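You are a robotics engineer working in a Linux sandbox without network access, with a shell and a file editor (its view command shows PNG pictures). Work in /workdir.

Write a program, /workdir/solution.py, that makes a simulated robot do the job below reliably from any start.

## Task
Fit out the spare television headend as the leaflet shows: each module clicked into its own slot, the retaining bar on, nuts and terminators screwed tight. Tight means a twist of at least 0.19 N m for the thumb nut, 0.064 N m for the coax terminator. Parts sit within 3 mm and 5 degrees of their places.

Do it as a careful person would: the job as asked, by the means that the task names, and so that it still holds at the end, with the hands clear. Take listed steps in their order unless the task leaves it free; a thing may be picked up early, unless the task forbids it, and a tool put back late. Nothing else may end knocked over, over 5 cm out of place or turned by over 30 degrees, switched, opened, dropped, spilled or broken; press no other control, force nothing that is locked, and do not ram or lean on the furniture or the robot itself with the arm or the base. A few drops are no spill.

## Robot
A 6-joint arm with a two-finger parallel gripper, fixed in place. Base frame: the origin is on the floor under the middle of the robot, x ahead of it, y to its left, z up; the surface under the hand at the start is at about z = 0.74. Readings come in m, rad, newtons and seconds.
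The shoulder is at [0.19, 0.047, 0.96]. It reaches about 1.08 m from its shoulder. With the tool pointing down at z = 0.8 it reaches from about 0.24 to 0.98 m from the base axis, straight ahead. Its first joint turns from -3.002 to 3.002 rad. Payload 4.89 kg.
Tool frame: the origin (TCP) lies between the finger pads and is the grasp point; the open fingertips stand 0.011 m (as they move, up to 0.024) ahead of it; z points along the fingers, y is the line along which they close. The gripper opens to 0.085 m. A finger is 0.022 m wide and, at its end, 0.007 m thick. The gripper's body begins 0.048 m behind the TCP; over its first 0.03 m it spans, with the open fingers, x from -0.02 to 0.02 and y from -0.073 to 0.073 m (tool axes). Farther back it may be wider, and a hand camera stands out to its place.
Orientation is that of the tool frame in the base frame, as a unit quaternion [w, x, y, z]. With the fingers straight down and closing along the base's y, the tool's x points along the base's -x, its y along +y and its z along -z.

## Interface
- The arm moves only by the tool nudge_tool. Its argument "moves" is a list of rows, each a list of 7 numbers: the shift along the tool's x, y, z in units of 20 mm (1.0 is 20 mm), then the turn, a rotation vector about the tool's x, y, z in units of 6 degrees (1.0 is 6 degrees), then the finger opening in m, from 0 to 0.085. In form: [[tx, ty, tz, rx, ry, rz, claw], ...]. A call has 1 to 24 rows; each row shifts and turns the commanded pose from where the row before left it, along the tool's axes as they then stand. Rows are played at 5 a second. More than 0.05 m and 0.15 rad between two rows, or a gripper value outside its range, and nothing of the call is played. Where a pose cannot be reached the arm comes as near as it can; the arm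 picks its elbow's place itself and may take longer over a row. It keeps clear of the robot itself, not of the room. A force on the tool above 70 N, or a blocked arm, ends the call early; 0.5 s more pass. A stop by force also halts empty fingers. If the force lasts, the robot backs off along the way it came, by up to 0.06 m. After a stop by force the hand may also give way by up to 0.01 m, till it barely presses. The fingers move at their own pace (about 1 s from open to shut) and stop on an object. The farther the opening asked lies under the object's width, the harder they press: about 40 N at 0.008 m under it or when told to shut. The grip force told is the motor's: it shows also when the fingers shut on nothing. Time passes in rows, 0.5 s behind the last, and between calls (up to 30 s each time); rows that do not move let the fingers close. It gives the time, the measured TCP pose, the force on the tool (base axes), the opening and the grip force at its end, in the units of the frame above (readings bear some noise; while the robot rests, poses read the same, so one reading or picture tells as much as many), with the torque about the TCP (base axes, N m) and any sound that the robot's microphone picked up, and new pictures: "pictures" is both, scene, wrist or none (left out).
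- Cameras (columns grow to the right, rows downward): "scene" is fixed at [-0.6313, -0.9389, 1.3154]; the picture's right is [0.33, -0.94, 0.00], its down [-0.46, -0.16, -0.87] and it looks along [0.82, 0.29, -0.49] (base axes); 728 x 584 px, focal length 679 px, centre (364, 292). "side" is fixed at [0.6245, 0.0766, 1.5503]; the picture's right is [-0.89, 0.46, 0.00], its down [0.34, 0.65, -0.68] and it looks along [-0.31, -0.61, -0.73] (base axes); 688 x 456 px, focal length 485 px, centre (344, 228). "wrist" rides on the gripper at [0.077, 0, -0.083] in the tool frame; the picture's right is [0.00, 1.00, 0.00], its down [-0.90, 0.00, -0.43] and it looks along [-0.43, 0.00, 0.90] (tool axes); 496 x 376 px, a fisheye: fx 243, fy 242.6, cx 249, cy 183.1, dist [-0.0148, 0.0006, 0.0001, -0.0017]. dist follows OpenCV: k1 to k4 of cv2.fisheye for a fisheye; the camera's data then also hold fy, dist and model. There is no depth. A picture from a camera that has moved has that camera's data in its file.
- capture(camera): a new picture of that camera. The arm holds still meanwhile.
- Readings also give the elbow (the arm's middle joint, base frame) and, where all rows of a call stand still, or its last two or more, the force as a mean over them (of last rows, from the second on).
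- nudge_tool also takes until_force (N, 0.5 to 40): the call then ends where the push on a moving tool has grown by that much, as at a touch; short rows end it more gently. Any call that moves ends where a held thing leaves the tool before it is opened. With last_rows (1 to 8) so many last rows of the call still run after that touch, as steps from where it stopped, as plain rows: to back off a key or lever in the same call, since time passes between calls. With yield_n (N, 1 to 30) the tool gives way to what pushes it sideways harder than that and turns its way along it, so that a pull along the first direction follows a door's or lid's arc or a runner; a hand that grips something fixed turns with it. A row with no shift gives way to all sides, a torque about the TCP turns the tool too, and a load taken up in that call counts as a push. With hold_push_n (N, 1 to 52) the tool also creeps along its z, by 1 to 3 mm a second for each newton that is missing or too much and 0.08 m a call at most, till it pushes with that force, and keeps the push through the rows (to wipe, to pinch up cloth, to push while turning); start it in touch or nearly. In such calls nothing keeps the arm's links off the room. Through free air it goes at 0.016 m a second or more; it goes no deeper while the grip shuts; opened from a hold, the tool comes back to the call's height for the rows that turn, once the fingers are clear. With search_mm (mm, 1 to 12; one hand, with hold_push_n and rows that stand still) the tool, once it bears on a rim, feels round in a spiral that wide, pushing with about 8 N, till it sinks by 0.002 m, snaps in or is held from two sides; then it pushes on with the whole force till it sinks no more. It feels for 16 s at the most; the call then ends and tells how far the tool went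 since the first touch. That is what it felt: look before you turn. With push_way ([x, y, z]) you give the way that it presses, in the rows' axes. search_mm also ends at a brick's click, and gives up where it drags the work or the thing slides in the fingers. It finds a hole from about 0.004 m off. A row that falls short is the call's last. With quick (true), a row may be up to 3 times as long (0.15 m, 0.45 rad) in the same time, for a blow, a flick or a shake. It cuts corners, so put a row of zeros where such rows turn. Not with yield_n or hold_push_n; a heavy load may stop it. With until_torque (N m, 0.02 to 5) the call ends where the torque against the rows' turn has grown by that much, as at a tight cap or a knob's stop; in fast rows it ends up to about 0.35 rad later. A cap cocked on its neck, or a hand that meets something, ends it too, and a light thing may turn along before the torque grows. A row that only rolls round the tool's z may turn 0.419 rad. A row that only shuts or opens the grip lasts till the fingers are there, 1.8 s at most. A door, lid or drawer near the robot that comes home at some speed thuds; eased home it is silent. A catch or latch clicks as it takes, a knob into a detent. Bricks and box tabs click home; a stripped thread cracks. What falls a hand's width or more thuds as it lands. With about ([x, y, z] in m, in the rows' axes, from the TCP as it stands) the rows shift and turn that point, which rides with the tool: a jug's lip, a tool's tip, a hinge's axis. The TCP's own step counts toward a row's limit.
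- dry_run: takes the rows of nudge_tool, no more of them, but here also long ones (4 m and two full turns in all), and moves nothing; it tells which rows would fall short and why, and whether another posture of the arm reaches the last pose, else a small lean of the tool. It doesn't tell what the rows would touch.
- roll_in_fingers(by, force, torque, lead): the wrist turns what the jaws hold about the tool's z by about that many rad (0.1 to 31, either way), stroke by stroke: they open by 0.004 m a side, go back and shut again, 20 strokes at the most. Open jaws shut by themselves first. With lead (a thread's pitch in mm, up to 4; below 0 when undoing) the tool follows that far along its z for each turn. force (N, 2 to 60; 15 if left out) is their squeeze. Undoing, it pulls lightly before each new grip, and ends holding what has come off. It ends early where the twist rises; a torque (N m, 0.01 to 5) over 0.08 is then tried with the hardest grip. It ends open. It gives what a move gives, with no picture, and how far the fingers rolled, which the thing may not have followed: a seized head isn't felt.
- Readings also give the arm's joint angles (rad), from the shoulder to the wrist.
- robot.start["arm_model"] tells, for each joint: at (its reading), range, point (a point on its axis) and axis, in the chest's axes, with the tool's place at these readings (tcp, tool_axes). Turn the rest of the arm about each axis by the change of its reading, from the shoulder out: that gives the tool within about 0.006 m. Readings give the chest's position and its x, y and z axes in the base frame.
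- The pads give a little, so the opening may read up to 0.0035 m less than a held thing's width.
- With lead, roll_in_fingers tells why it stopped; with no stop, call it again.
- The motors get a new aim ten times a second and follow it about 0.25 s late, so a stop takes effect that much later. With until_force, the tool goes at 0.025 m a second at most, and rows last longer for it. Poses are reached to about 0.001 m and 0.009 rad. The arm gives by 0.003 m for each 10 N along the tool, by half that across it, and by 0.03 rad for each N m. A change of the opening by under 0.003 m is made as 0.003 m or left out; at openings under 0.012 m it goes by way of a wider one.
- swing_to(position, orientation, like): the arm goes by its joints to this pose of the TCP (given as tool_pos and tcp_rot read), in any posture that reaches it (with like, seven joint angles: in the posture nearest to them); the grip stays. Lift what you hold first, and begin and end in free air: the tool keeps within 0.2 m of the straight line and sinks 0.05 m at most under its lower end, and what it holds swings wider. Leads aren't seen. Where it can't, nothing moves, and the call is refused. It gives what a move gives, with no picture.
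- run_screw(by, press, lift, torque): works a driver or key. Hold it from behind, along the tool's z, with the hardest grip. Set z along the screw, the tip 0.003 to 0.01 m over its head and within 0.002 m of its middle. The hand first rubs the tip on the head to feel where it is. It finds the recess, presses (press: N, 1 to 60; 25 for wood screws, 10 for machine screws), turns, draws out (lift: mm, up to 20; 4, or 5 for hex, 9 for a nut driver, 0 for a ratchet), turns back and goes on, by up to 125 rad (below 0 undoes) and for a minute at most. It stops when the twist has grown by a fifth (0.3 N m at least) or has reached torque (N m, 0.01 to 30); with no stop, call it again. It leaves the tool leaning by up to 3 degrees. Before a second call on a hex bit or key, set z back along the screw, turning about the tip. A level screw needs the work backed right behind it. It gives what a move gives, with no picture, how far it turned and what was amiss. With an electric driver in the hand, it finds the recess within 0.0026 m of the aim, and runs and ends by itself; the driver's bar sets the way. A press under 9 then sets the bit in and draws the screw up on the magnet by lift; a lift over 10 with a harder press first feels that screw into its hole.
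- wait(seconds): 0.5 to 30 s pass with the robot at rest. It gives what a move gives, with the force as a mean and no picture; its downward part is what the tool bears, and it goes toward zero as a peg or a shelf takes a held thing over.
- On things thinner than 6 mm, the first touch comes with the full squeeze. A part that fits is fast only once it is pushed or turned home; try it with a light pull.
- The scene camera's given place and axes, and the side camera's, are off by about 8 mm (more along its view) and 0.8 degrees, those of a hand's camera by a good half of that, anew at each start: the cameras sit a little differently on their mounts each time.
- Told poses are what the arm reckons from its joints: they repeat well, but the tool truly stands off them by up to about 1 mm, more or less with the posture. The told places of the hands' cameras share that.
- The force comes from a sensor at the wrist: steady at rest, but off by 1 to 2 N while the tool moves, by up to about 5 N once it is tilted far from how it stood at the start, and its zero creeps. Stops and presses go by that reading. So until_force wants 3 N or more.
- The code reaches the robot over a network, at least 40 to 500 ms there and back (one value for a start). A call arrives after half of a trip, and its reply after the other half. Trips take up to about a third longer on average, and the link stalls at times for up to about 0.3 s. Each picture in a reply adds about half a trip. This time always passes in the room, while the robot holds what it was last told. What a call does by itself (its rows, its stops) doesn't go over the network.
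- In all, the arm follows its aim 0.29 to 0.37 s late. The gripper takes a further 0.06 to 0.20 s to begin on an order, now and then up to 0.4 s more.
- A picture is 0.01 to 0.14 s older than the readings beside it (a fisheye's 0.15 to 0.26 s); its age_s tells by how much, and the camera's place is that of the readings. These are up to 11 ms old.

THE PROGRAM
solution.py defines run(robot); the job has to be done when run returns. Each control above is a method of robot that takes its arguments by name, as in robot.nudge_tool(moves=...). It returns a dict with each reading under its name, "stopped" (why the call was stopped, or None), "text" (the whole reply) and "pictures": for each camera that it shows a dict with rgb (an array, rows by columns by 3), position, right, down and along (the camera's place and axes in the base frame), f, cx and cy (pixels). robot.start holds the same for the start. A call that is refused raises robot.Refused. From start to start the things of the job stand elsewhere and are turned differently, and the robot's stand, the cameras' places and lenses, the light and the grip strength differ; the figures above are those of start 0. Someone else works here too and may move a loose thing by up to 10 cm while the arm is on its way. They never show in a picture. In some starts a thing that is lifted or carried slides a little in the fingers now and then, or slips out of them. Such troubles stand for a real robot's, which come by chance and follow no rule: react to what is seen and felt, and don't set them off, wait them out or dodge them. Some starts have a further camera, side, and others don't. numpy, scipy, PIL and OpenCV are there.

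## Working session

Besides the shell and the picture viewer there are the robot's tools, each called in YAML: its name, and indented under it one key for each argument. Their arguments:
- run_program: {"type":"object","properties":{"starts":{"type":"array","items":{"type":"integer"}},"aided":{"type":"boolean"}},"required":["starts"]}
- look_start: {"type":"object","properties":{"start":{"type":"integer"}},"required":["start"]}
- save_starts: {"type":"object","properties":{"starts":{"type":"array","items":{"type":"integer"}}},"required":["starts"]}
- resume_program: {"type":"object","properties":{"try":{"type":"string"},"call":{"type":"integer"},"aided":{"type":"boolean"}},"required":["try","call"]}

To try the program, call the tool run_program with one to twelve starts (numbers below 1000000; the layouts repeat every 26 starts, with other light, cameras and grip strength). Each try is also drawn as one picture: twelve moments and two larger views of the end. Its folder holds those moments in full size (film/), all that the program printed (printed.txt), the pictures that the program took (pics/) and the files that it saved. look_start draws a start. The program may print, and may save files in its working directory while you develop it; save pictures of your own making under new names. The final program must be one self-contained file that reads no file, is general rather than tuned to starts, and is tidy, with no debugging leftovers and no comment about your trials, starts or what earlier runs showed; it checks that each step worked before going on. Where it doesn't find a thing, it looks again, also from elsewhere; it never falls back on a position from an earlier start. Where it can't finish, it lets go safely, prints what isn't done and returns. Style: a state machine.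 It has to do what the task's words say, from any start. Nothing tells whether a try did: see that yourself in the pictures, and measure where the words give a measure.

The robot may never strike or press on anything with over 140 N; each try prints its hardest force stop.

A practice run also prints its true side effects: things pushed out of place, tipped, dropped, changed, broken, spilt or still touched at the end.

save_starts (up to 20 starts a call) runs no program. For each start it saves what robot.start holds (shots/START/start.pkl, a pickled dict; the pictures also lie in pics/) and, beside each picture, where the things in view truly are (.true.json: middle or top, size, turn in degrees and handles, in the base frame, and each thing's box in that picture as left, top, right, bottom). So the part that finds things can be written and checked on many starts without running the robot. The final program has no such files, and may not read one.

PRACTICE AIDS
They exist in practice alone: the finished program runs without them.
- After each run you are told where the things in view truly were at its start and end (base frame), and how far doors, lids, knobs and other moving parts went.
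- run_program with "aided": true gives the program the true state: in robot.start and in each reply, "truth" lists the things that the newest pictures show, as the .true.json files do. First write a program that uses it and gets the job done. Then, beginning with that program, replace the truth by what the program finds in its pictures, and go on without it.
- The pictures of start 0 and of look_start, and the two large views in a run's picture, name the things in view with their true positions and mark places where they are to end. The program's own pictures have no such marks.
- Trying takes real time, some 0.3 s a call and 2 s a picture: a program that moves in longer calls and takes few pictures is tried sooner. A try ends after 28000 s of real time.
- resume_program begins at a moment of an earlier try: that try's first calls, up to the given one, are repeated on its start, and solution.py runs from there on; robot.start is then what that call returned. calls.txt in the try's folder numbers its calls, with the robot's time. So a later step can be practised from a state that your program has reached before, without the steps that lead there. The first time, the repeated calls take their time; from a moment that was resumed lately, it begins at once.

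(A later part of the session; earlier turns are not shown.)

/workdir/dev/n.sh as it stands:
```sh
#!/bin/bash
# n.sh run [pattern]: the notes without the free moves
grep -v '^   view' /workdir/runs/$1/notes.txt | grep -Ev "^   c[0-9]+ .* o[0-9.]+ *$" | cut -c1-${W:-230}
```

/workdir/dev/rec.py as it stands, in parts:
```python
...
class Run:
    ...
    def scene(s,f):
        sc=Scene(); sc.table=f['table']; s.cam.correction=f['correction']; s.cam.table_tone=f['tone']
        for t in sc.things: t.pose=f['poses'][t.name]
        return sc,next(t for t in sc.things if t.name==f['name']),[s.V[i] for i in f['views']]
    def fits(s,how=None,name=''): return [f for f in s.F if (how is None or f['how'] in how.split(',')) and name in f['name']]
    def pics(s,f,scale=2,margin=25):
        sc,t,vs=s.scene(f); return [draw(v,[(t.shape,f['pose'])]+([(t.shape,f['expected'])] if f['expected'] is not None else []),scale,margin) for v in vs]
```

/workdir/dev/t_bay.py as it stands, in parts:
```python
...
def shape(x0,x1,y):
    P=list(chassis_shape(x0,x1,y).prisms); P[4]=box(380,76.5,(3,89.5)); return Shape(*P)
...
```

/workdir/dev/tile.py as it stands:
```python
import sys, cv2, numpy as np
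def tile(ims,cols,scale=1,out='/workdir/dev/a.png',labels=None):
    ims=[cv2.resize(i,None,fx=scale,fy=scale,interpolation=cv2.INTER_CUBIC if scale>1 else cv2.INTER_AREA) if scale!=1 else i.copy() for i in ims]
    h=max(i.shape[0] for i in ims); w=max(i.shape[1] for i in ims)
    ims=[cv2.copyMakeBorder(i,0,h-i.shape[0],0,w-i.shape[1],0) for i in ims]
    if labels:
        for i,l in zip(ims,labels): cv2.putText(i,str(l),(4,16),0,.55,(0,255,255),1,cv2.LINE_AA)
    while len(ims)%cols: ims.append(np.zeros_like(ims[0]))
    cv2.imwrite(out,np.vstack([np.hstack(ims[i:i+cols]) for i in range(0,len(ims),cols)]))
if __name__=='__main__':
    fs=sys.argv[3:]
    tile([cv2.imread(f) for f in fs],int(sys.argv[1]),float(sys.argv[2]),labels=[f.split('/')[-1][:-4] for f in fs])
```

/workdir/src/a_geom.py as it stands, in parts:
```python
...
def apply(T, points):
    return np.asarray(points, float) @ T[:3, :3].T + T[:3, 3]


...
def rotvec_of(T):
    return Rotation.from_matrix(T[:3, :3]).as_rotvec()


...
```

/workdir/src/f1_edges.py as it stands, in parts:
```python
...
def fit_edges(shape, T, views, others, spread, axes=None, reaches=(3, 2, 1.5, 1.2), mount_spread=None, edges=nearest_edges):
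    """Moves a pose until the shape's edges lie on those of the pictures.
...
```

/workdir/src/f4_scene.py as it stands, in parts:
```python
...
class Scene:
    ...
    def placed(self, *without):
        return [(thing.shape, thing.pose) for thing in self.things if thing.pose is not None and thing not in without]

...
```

```bash
cd /workdir; dev/n.sh 013_start5 | head -48; echo ...; dev/n.sh 013_start5 | grep -A70 -m1 '> insert power' | cut -c1-200
```

```text
> find_chassis chassis
  find chassis 0.88 TRUE[2.5,2.1,1.0] cpu3
> survey chassis
  calibrate chassis 0.89 at[0,0,59] tilt0 moved 1.3 TRUE[0.1,0.7,0.3] cpu9
  footprint leaflet 0.93 at[2,375,131] tilt0 cpu11
  calibrate chassis 0.86 at[0,0,59] tilt0 moved 0.9 TRUE[0.4,1.0,1.0] cpu14
> take_stock chassis
  find card stand 0.57 at[-371,1,18] tilt0 cpu18
  find module stand 0.92 at[297,70,18] tilt0 TRUE[0.8,0.7,1.2] cpu19
  pocket orange card 0.84 at[-372,58,59] tilt0 moved 0.8 TRUE[1.0,1.0,1.2] cpu21
  pocket blue card 0.75 at[-285,-23,59] tilt0 moved 0.7 TRUE[0.5,1.8,1.3] cpu22
  pocket white card 0.87 at[-414,40,59] tilt0 moved 0.6 TRUE[0.5,1.2,1.1] cpu22
  pocket green card 0.75 at[-411,-79,59] tilt0 moved 0.7 TRUE[0.5,1.6,1.2] cpu22
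  pocket purple card 0.78 at[-330,77,59] tilt0 moved 0.7 TRUE[0.1,1.3,1.4] cpu23
  pocket yellow card 0.79 at[-369,-61,59] tilt0 moved 0.7 TRUE[1.0,1.8,1.2] cpu23
  follow card stand 0.77 at[-371,1,18] tilt0 moved 0.7 TRUE[0.7,1.9,1.5] cpu23
  find power module 0.78 at[324,-58,23] tilt89 TRUE[0.3,-0.5,1.5] cpu25
  find blank filler 0.81 at[-95,113,12] tilt89 TRUE[1.1,1.6,1.5] cpu26
  find fan module 0.87 at[504,55,18] tilt89 TRUE[-0.0,-0.2,1.5] cpu28
  find retaining bar 0.82 at[-73,-191,7] tilt0 TRUE[-0.3,1.0,1.3] cpu35
  find left thumb nut 0.86 at[311,-165,8] tilt0 TRUE[-0.4,-0.1,0.9] cpu36
  find right thumb nut 0.84 at[439,-121,8] tilt0 TRUE[-0.3,-0.3,1.1] cpu37
  find front terminator 0.81 at[162,-113,8] tilt90 TRUE[-0.1,1.2,0.6] cpu39
  find rear terminator 0.83 at[515,-68,7] tilt90 TRUE[0.7,-0.4,0.9] cpu40
> choose chassis
> inspect power module
  follow power module 0.84 at[325,-58,22] tilt89 moved 2.1 TRUE[0.5,1.1,1.9] cpu43
> plan power module
  plan cost 0.45 stops 0 grasp 51 w36 lift 0.025
> approach power module
  confirm power module 0.70 at[324,-57,22] tilt89 moved 2.1 TRUE[-0.4,0.4,2.1] cpu43
> grasp power module
   c30 t147.4 n14 p[617.7,-487.9,774.5] d[-0.0,0.5,-0.7] r[-2,1,-1] F[-0.4,-2.4,0.2] o0.0545 {'until_force': 6}  
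> lift power module
   c32 t151.0 n6 p[617.4,-487.8,799.3] d[-0.3,0.6,-0.9] r[2,6,-2] F[-0.1,-1.5,-3.8] o0.036 {'until_force': 15}  
> carry power module
  held power module 0.89 at[-135,-2,181] tilt0 slid[-2.4,0.4,-0.7][-0.3,0.5,0.0] TRUE[0.0,1.4,1.6] cpu45
  held power module 0.88 at[-135,-2,180] tilt1 slid[-3.1,0.4,0.3][-0.3,0.6,0.1] TRUE[0.1,1.0,2.7] cpu45
  sight chassis 0.00 at[0,0,59] tilt0 moved 0.0 TRUE[0.4,1.0,1.0] cpu45
> find_chassis_again power module
  follow chassis 0.83 at[1,0,60] tilt0 moved 1.4 TRUE[0.6,1.9,0.5] cpu48
  calibrate chassis 0.89 at[0,-1,61] tilt0 moved 1.7 TRUE[0.4,1.6,-0.4] cpu48
!! power module: the chassis is not where it was
> back_off power module
   c38 t179.0 n14 p[731.9,-77.6,976.7] d[-0.0,-0.3,-0.1] r[-1,1,-3] F[0.1,-0.8,-2.7] o0.036 {'until_force': 25}  
> plan_again power module
> carry power module
  held power module 0.95 at[-135,-2,183] tilt0 slid[0.7,0.0,-1.6][-0.1,0.1,0.1] TRUE[-0.0,1.2,-0.6] cpu48
...
> insert power module
   c93 t383.6 n11 p[732.0,-72.3,956.4] d[0.4,0.4,-0.1] r[1,1,1] F[0.2,-1.2,-2.7] o0.036 {'until_force': 6}  
   c94 t388.2 n19 p[731.5,-72.5,931.2] d[-0.1,0.2,-0.3] r[1,1,1] F[0.0,-1.0,-2.5] o0.036 {'until_force': 6}  
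   c95 t392.4 n17 p[731.5,-73.0,873.9] d[-0.1,-0.3,0.4] r[4,-2,1] F[1.1,0.4,-2.1] o0.036 {'until_force': 8}  
> press power module
   c100 t404.4 n13 p[732.4,-65.6,893.1] d[-0.3,0.0,-0.7] r[4,6,-1] F[-0.5,0.0,1.2] o0.0 {'until_force': 3}  
   c101 t406.9 n13 p[732.8,-65.9,883.9] d[0.0,-0.4,6.2] r[4,4,-2] F[-0.5,-0.6,1.1] o0.0 {'until_force': 3} stopped in row 9: the force on the tool changed by as much as was asked; the commanded pose n
   c102 t409.3 n14 p[732.7,-65.5,882.8] d[-0.1,0.0,22.1] r[-1,-1,-2] F[0.0,-0.1,3.1] o0.0 {'until_force': 25} stopped in row 9: the force on the tool changed by as much as was asked; the commanded pos
   c104 t412.3 n10 p[732.7,-65.8,882.9] d[-0.1,-0.3,5.2] r[-1,-1,-2] F[-0.3,-0.3,0.8] o0.0 {'until_force': 3} stopped in row 7: the force on the tool changed by as much as was asked; the commanded pos
  press 1.2 -> 0.2 snap
> tick_off power module
> choose power module
> inspect orange card
  follow orange card 0.83 at[-373,58,57] tilt0 moved 1.1 TRUE[0.1,1.1,0.9] cpu80
> plan orange card
  plan cost 0.09 stops 0 grasp 34 w36 lift 0.045
> approach orange card
  confirm orange card 0.83 at[-373,58,57] tilt0 moved 0.6 TRUE[-0.1,1.2,0.9] cpu80
> grasp orange card
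   c112 t433.0 n14 p[792.4,176.7,854.4] d[0.2,-0.1,-0.2] r[2,0,-3] F[-0.4,-0.4,0.4] o0.054 {'until_force': 6}  
> lift orange card
   c114 t437.2 n10 p[792.1,176.9,899.8] d[-0.1,0.1,0.2] r[2,0,-3] F[-0.1,-0.1,-1.3] o0.036 {'until_force': 15}  
> carry orange card
  held orange card 0.63 at[-98,-2,182] tilt0 slid[-0.5,0.5,-1.3][-0.2,-0.2,0.1] TRUE[-0.5,1.6,-0.0] cpu81
  held orange card 0.70 at[-96,-3,178] tilt1 slid[-3.3,-0.7,3.3][0.2,0.4,0.2] TRUE[1.1,3.7,4.4] cpu81
  sight chassis 0.94 at[0,0,59] tilt0 moved 0.3 TRUE[0.1,1.2,-0.9] cpu81
> insert orange card
   c118 t448.3 n11 p[732.4,-102.0,943.9] d[0.1,-0.0,-1.2] r[-3,-4,-4] F[-0.6,-0.8,-0.5] o0.036 {'until_force': 6}  
   c119 t452.9 n19 p[731.9,-101.9,918.8] d[-0.4,0.1,-1.3] r[-3,-4,-4] F[-0.2,-0.9,-0.5] o0.036 {'until_force': 6}  
   c120 t455.0 n17 p[731.9,-102.1,899.7] d[-0.4,-0.1,37.6] r[-3,-4,-1] F[0.5,-1.4,-6.4] o0.036 {'until_force': 8} stopped in row 7: the force on the tool changed by as much as was asked; the commanded
!! orange card: it did not go into its slot
> back_off orange card
   c121 t458.9 n10 p[732.9,-102.9,980.6] d[0.4,0.1,2.4] r[5,4,2] F[-0.2,-0.3,-0.9] o0.036 {'until_force': 25}  
> plan_again orange card
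> carry orange card
  held orange card 0.69 at[-98,-1,184] tilt0 slid[0.1,0.3,-0.6][-0.0,-0.4,0.1] TRUE[-0.3,1.2,-1.1] cpu81
  held orange card 0.69 at[-98,-1,184] tilt0 slid[0.1,0.3,-0.5][-0.0,-0.4,0.1] TRUE[-0.3,1.2,-1.0] cpu81
  sight chassis 0.93 at[0,0,59] tilt0 moved 0.1 TRUE[0.2,1.6,-0.9] cpu81
> insert orange card
   c124 t465.2 n11 p[732.1,-102.2,945.2] d[0.1,0.2,0.8] r[4,7,7] F[-0.3,-0.7,-0.5] o0.036 {'until_force': 6}  
   c125 t469.8 n19 p[732.3,-101.8,919.6] d[0.3,0.6,0.2] r[4,4,6] F[0.5,-0.6,-0.1] o0.036 {'until_force': 6}  
   c126 t471.9 n17 p[731.9,-102.0,899.6] d[-0.1,0.4,38.2] r[3,2,6] F[0.8,-0.9,-6.9] o0.036 {'until_force': 8} stopped in row 7: the force on the tool changed by as much as was asked; the commanded pos
!! orange card: it did not go into its slot
> back_off orange card
   c127 t475.9 n10 p[732.0,-101.5,981.0] d[-0.6,0.9,2.8] r[1,0,1] F[0.0,-0.3,-1.0] o0.036 {'until_force': 25}  
> plan_again orange card
> carry orange card
  held orange card 0.68 at[-100,-2,185] tilt1 slid[0.6,0.0,-0.2][-0.0,-0.6,0.1] TRUE[-0.1,1.6,-1.3] cpu81
  held orange card 0.68 at[-100,-2,184] tilt1 slid[0.5,0.0,0.0][0.0,-0.6,0.1] TRUE[-0.1,1.7,-1.1] cpu82
  sight chassis 0.92 at[0,0,59] tilt0 moved 0.2 TRUE[0.2,1.3,-0.9] cpu82
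> insert orange card
   c130 t482.3 n11 p[731.8,-103.9,945.5] d[-0.1,0.3,1.2] r[0,-2,-5] F[-0.2,-0.5,-0.7] o0.036 {'until_force': 6}  
   c131 t486.9 n19 p[731.0,-103.2,920.0] d[-0.9,1.0,0.7] r[-3,-5,-5] F[1.0,-0.6,-0.4] o0.036 {'until_force': 6}  
   c132 t489.1 n17 p[731.5,-103.2,900.7] d[-0.4,1.0,39.4] r[0,-2,-5] F[0.8,-0.3,-3.3] o0.036 {'until_force': 8} stopped in row 7: the force on the tool changed by as much as was asked; the commanded p
!! orange card: it did not go into its slot
> back_off orange card
   c133 t493.0 n10 p[731.2,-102.4,979.2] d[-0.7,-0.5,1.3] r[1,0,-1] F[-0.4,-1.1,-0.8] o0.036 {'until_force': 25}  
> plan_again orange card
> carry orange card
  held orange card 0.66 at[-98,-3,183] tilt1 slid[-0.4,-0.1,0.0][0.1,0.4,0.1] TRUE[-0.4,1.3,-0.9] cpu82
  held orange card 0.66 at[-98,-3,183] tilt1 slid[-0.5,-0.1,0.1][0.1,0.4,0.1] TRUE[-0.4,1.3,-0.8] cpu82
  sight chassis 0.95 at[0,0,59] tilt0 moved 0.3 TRUE[0.4,1.3,-0.9] cpu82
> insert orange card
   c136 t499.4 n11 p[731.9,-101.4,944.0] d[0.2,-0.6,-0.3] r[-2,0,3] F[-0.2,-0.6,-0.5] o0.036 {'until_force': 6}  
   c137 t504.0 n19 p[731.7,-101.4,919.1] d[-0.0,-0.6,-0.2] r[-3,1,2] F[0.3,-1.3,-0.8] o0.036 {'until_force': 6}  
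   c138 t506.1 n17 p[731.5,-101.7,902.2] d[-0.2,-0.9,40.9] r[-2,0,2] F[0.5,-0.2,-0.5] o0.036 {'until_force': 8} stopped in row 7: the force on the tool changed by as much as was asked; the commanded p
!! orange card: it did not go into its slot
> back_off orange card
   c139 t509.9 n10 p[731.4,-102.4,977.7] d[-0.3,0.9,0.6] r[0,3,1] F[-0.2,-0.7,-1.2] o0.036 {'until_force': 25}  
> plan_again orange card
> carry orange card
```

```bash
cd /workdir/dev; cat > show.py <<'E'
# show.py run how name first count [scale] [cols] [margin]
from rec import *
R=Run(sys.argv[1]); F=R.fits(sys.argv[2],sys.argv[3])[int(sys.argv[4]):][:int(sys.argv[5])]
scale=float(sys.argv[6]) if len(sys.argv)>6 else 2; cols=int(sys.argv[7]) if len(sys.argv)>7 else 3; margin=int(sys.argv[8]) if len(sys.argv)>8 else 25
ims=[];lab=[]
for f in F:
    if f['pose'] is None: continue
    p=R.pics(f,scale,margin); ims+=p; lab+=[f"{f['how']} {f['merit']:.2f} v{i}" for i in f['views']]
tile(ims,cols,1,labels=lab)
E
OMP_NUM_THREADS=1 python3 show.py 013_start5 sight,held '' 0 3 1.2 3 500; cp a.png b.png;  OMP_NUM_THREADS=1 python3 show.py 013_start5 sight,held '' -3 3 1.2 3 500; python3 tile.py 1 0.85 b.png a.png
```

```text
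(no output)
```

View /workdir/dev/a.png

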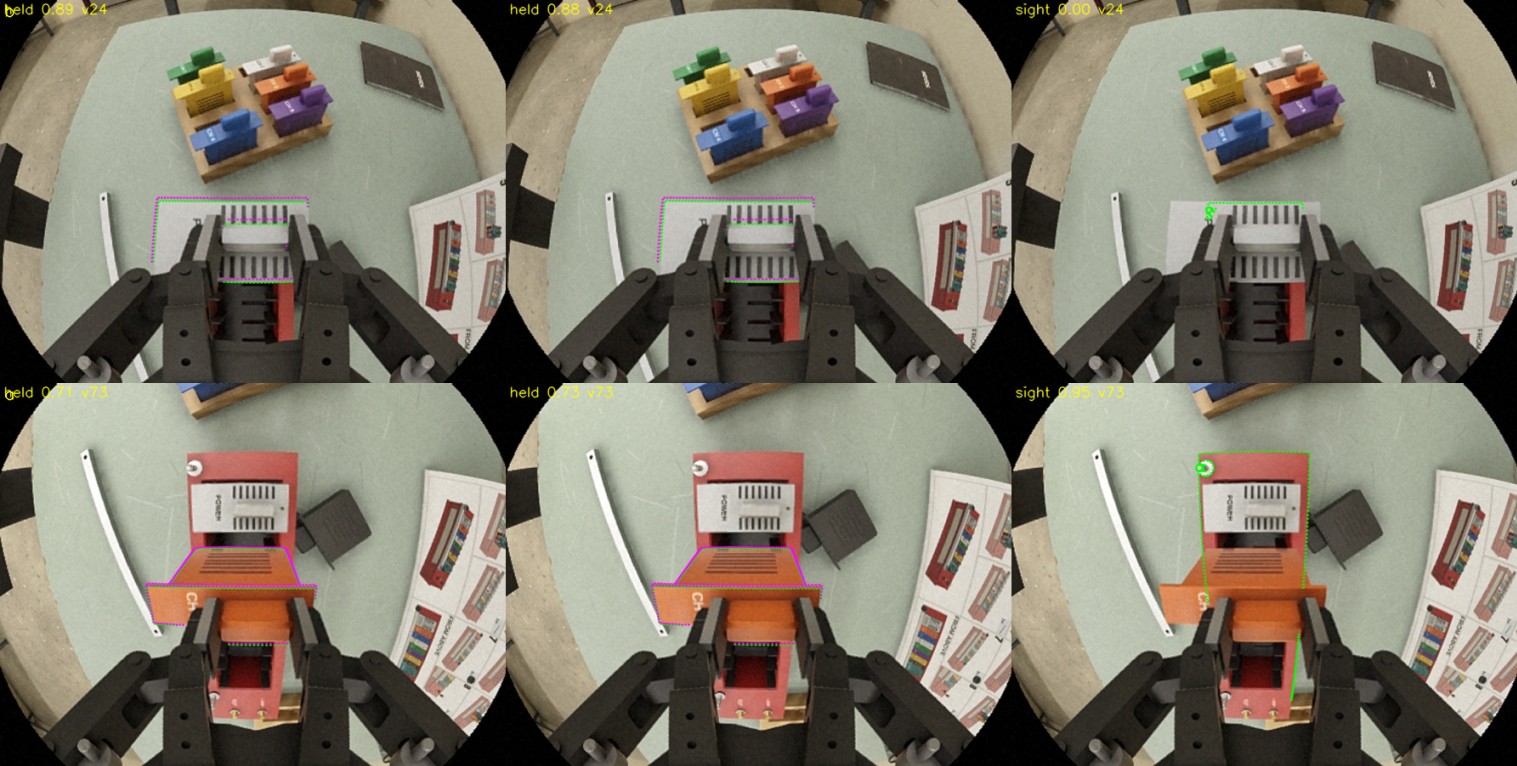

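```bash
cd /workdir; dev/n.sh 013_start5 | grep -E "^   c1[4-9]|give_up|put_down|held orange" | cut -c1-140 | awk '/held/{if(++k%2)print;next} !/n11 |n19 /' | tail -36; grep -E "c1(20|26)\b" -A0 runs/013_start5/calls.txt | cut -c1-300; ls -la --time-style=full-iso runs/013_start5 | head; dev/n.sh 013_start10 | grep -B8 "it is not where" | cut -c1-150
```

```text
> put_down power module
  held orange card 0.63 at[-98,-2,182] tilt0 slid[-0.5,0.5,-1.3][-0.2,-0.2,0.1] TRUE[-0.5,1.6,-0.0] cpu81
  held orange card 0.69 at[-98,-1,184] tilt0 slid[0.1,0.3,-0.6][-0.0,-0.4,0.1] TRUE[-0.3,1.2,-1.1] cpu81
  held orange card 0.68 at[-100,-2,185] tilt1 slid[0.6,0.0,-0.2][-0.0,-0.6,0.1] TRUE[-0.1,1.6,-1.3] cpu81
  held orange card 0.66 at[-98,-3,183] tilt1 slid[-0.4,-0.1,0.0][0.1,0.4,0.1] TRUE[-0.4,1.3,-0.9] cpu82
  held orange card 0.69 at[-99,-2,182] tilt0 slid[0.3,0.1,0.2][0.0,-0.6,-0.0] TRUE[0.1,1.4,-1.2] cpu90
   c144 t530.0 n6 p[732.9,-102.5,976.4] d[1.2,-0.1,-0.0] r[8,1,-2] F[0.0,-0.6,-0.7] o0.036 {'until_force': 25}  
  held orange card 0.66 at[-99,-1,182] tilt0 slid[0.1,0.1,-0.1][-0.0,-0.1,0.1] TRUE[-0.3,1.4,-0.7] cpu97
   c149 t549.8 n17 p[731.2,-102.3,898.6] d[1.5,0.5,37.3] r[1,-7,1] F[2.7,-1.4,-7.8] o0.036 {'until_force': 8} stopped in row 7: the force on
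   c150 t553.7 n10 p[731.1,-102.4,980.5] d[-1.1,0.5,3.7] r[4,3,0] F[0.2,0.1,-1.0] o0.036 {'until_force': 25}  
  held orange card 0.64 at[-100,-3,186] tilt1 slid[0.6,-0.1,-0.3][0.1,-0.8,0.1] TRUE[-0.0,0.7,-1.5] cpu97
   c155 t566.6 n7 p[730.5,-103.1,979.0] d[-0.9,-0.5,0.7] r[-5,4,0] F[-0.4,-0.6,-1.3] o0.036 {'until_force': 25}  
  held orange card 0.65 at[-99,-3,182] tilt1 slid[-0.4,-0.1,0.4][0.1,0.9,0.1] TRUE[-0.0,1.6,-1.0] cpu98
   c160 t579.1 n17 p[731.8,-100.9,909.3] d[0.1,-0.9,47.9] r[-1,-4,-2] F[1.8,-2.5,-3.9] o0.036 {'until_force': 8} stopped in row 5: the force
   c161 t582.6 n9 p[731.1,-102.1,979.2] d[-0.3,1.5,2.6] r[-6,5,6] F[0.2,-0.6,-1.5] o0.036 {'until_force': 25}  
  held orange card 0.65 at[-99,-3,184] tilt2 slid[0.7,0.1,0.2][-0.0,-1.8,0.1] TRUE[0.0,1.7,-0.5] cpu105
   c166 t602.7 n17 p[731.5,-102.7,901.7] d[-0.3,0.6,40.1] r[-4,1,0] F[0.7,-0.6,-1.1] o0.036 {'until_force': 8} stopped in row 8: the force o
   c167 t606.5 n10 p[731.8,-102.6,978.0] d[0.4,-0.0,0.3] r[9,-2,2] F[-0.1,-0.2,-0.9] o0.036 {'until_force': 25}  
  held orange card 0.71 at[-99,-2,183] tilt0 slid[-0.7,-0.0,-0.2][-0.0,-0.1,0.1] TRUE[-0.6,2.0,-1.1] cpu105
   c172 t619.5 n17 p[731.9,-103.5,900.0] d[0.3,-0.3,38.6] r[4,-3,-2] F[0.3,-0.6,-6.3] o0.036 {'until_force': 8} stopped in row 7: the force 
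   c173 t623.4 n10 p[731.7,-103.0,979.6] d[-0.3,0.7,2.5] r[-7,3,-1] F[0.0,-0.9,-0.6] o0.036 {'until_force': 25}  
> give_up orange card
   c175 t638.8 n15 p[731.8,-102.9,868.6] d[-0.0,0.0,3.3] r[-4,-2,-1] F[0.0,-0.8,8.9] o0.036 {'until_force': 3}  
   c176 t641.0 n14 p[732.1,-102.9,860.7] d[0.3,0.1,13.2] r[-3,-2,-2] F[-0.5,-0.7,1.1] o0.036 {'until_force': 3} stopped in row 8: the force 
total 25088
drwxr-xr-x  4 agent agent     4096 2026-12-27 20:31:50.182775645 +0000 .
drwxr-xr-x 29 agent agent     4096 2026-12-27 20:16:05.398775645 +0000 ..
-rw-r--r--  1 agent agent     4085 1970-01-01 00:00:00.000000000 +0000 calls.txt
drwxr-xr-x  2 agent agent     4096 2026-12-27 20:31:50.106775645 +0000 film
-rw-r--r--  1 agent agent  1411759 1970-01-01 00:00:00.000000000 +0000 film.png
-rw-r--r--  1 agent agent 24204409 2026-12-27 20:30:19.058775645 +0000 log.pkl
-rw-r--r--  1 agent agent    32941 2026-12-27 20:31:21.602775645 +0000 notes.txt
drwxr-xr-x  2 agent agent     4096 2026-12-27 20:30:18.848526671 +0000 pics
-rw-r--r--  1 agent agent      970 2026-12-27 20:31:21.602775645 +0000 printed.txt
   c61 t273.5 n7 p[386.2,455.0,785.2] d[0.3,0.3,-0.3] r[-1,1,1] F[-0.6,-0.6,-3.6] o0.0359 {'until_force': 4}  
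   c62 t275.7 n15 p[386.1,454.7,778.5] d[0.2,-0.0,11.0] r[0,-3,0] F[-0.1,-0.1,-1.7] o0.0359 {'until_force': 3} stopped in row 8: the force on the tool
> inspect power module
  follow power module 0.75 at[-571,-182,21] tilt89 moved 2.9 TRUE[1.0,1.4,3.3] cpu82
> plan power module
  plan cost 0.46 stops 0 grasp 51 w36 lift 0.025
> approach power module
  confirm power module 0.73 at[-572,-179,22] tilt90 moved 4.6 TRUE[-2.4,0.4,3.0] cpu83
!! power module: it is not where it was
> back_off power module
   c72 t304.3 n3 p[345.1,432.6,836.0] d[-0.2,0.2,0.2] r[0,2,1] F[-0.8,-0.3,0.0] o0.0543 {'until_force': 25}  
> inspect power module
  follow power module 0.82 at[-571,-182,22] tilt90 moved 2.2 TRUE[1.2,1.2,2.6] cpu85
> plan power module
  plan cost 0.46 stops 0 grasp 51 w36 lift 0.025
> approach power module
  confirm power module 0.68 at[-572,-179,22] tilt90 moved 4.5 TRUE[-2.3,0.9,2.6] cpu86
!! power module: it is not where it was
```

```bash
cd /workdir/dev; cat > t_dbg.py <<'E'
from rec import *
for run in ('013_start5','013_start10'):
    R=Run(run); f=R.fits('calibrate')[1]; sc,t,vs=R.scene(f); LOG.on=False
    def tr(v,name,c): 
        ts=[np.array(t['centre'])-c for t in v.truth if t['name'] in name]; return (min(ts,key=np.linalg.norm)*1e3).round(1) if ts else None
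    for fix in (None,.74):
        R.cam.correction=f['correction']; T=f['pose'].copy()
        if fix: T[2,3]=fix
        T,sup=fit_edges(t.shape,T,vs,[],(10,10,.01 if fix else 10,.01,.01,3),reaches=(4,3,3,2,2,1.5,1.2),mount_spread=(4,4,4,1,1,1)); C=R.cam.correction
        print(run,fix,round(sup,3),T[:3,3],C[:3,3]*1e3,rotvec_of(C)/DEG)
        for g in R.fits('follow,confirm','power')[:4]:
            s2,p,v2=R.scene(g); R.cam.correction=C
            P,su=fit_edges(p.shape,g['pose'],v2,s2.placed(p),(4,4,1.5,2,2,4),reaches=(3,2,1.5,1.2)); print('   ',g['how'],round(su,2),tr(v2[0],'power module',apply(P,p.shape.centre)),(apply(P,p.shape.centre)*1e3).round(1))
E
OMP_NUM_THREADS=1 python3 t_dbg.py;  OMP_NUM_THREADS=1 python3 show.py 013_start10 follow,confirm power 2 2 2.5 3
```

```text
013_start5 None 0.857 [ 0.72  -0.201  0.739] [0.158 0.75  0.388] [-0.256 -0.123  0.125]
    follow 0.82 [0.5 1.1 1.9] [ 661.5 -526.1  761.1]
    confirm 0.77 [-0.7  0.4  2.3] [ 662.7 -525.4  760.7]
    follow 0.42 [-3.1 -1.3 -6.6] [520.1 348.3 769.6]
    confirm 0.9 [-1.7  0.8  2.3] [518.7 346.2 760.7]
013_start5 0.74 0.858 [ 0.719 -0.201  0.74 ] [ 0.173  1.128 -0.803] [-0.234 -0.122  0.127]
    follow 0.84 [0.6 1.1 1.1] [ 661.4 -526.1  761.9]
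    confirm 0.77 [0.1 0.  1.6] [ 661.9 -525.   761.4]
    follow 0.45 [-2.9 -1.  -6.9] [519.9 348.  769.9]
    confirm 0.91 [-0.8  1.2  1.7] [517.8 345.8 761.3]
013_start10 None 0.868 [ 0.62  -0.101  0.739] [ 0.346  1.829 -6.696] [-0.879  0.064  0.341]
    follow 0.85 [0.3 0.9 1.3] [ 728.7 -566.9  761.7]
    confirm 0.74 [-1.   2.5  2.1] [ 730.  -568.5  760.9]
    follow 0.73 [-0.   2.1  2.1] [439.  467.9 760.9]
    confirm 0.85 [-2.9 -0.   2. ] [441.9 470.  761. ]
013_start10 0.74 0.869 [ 0.62  -0.101  0.74 ] [ 0.318  1.938 -7.438] [-0.88   0.067  0.343]
    follow 0.88 [0.2 0.9 0.9] [ 728.8 -566.9  762.1]
    confirm 0.74 [-0.8  2.1  1.7] [ 729.8 -568.1  761.3]
    follow 0.78 [0.  2.  1.3] [439.  468.  761.7]
    confirm 0.84 [-2.6  0.3  1.7] [441.6 469.7 761.3]
```

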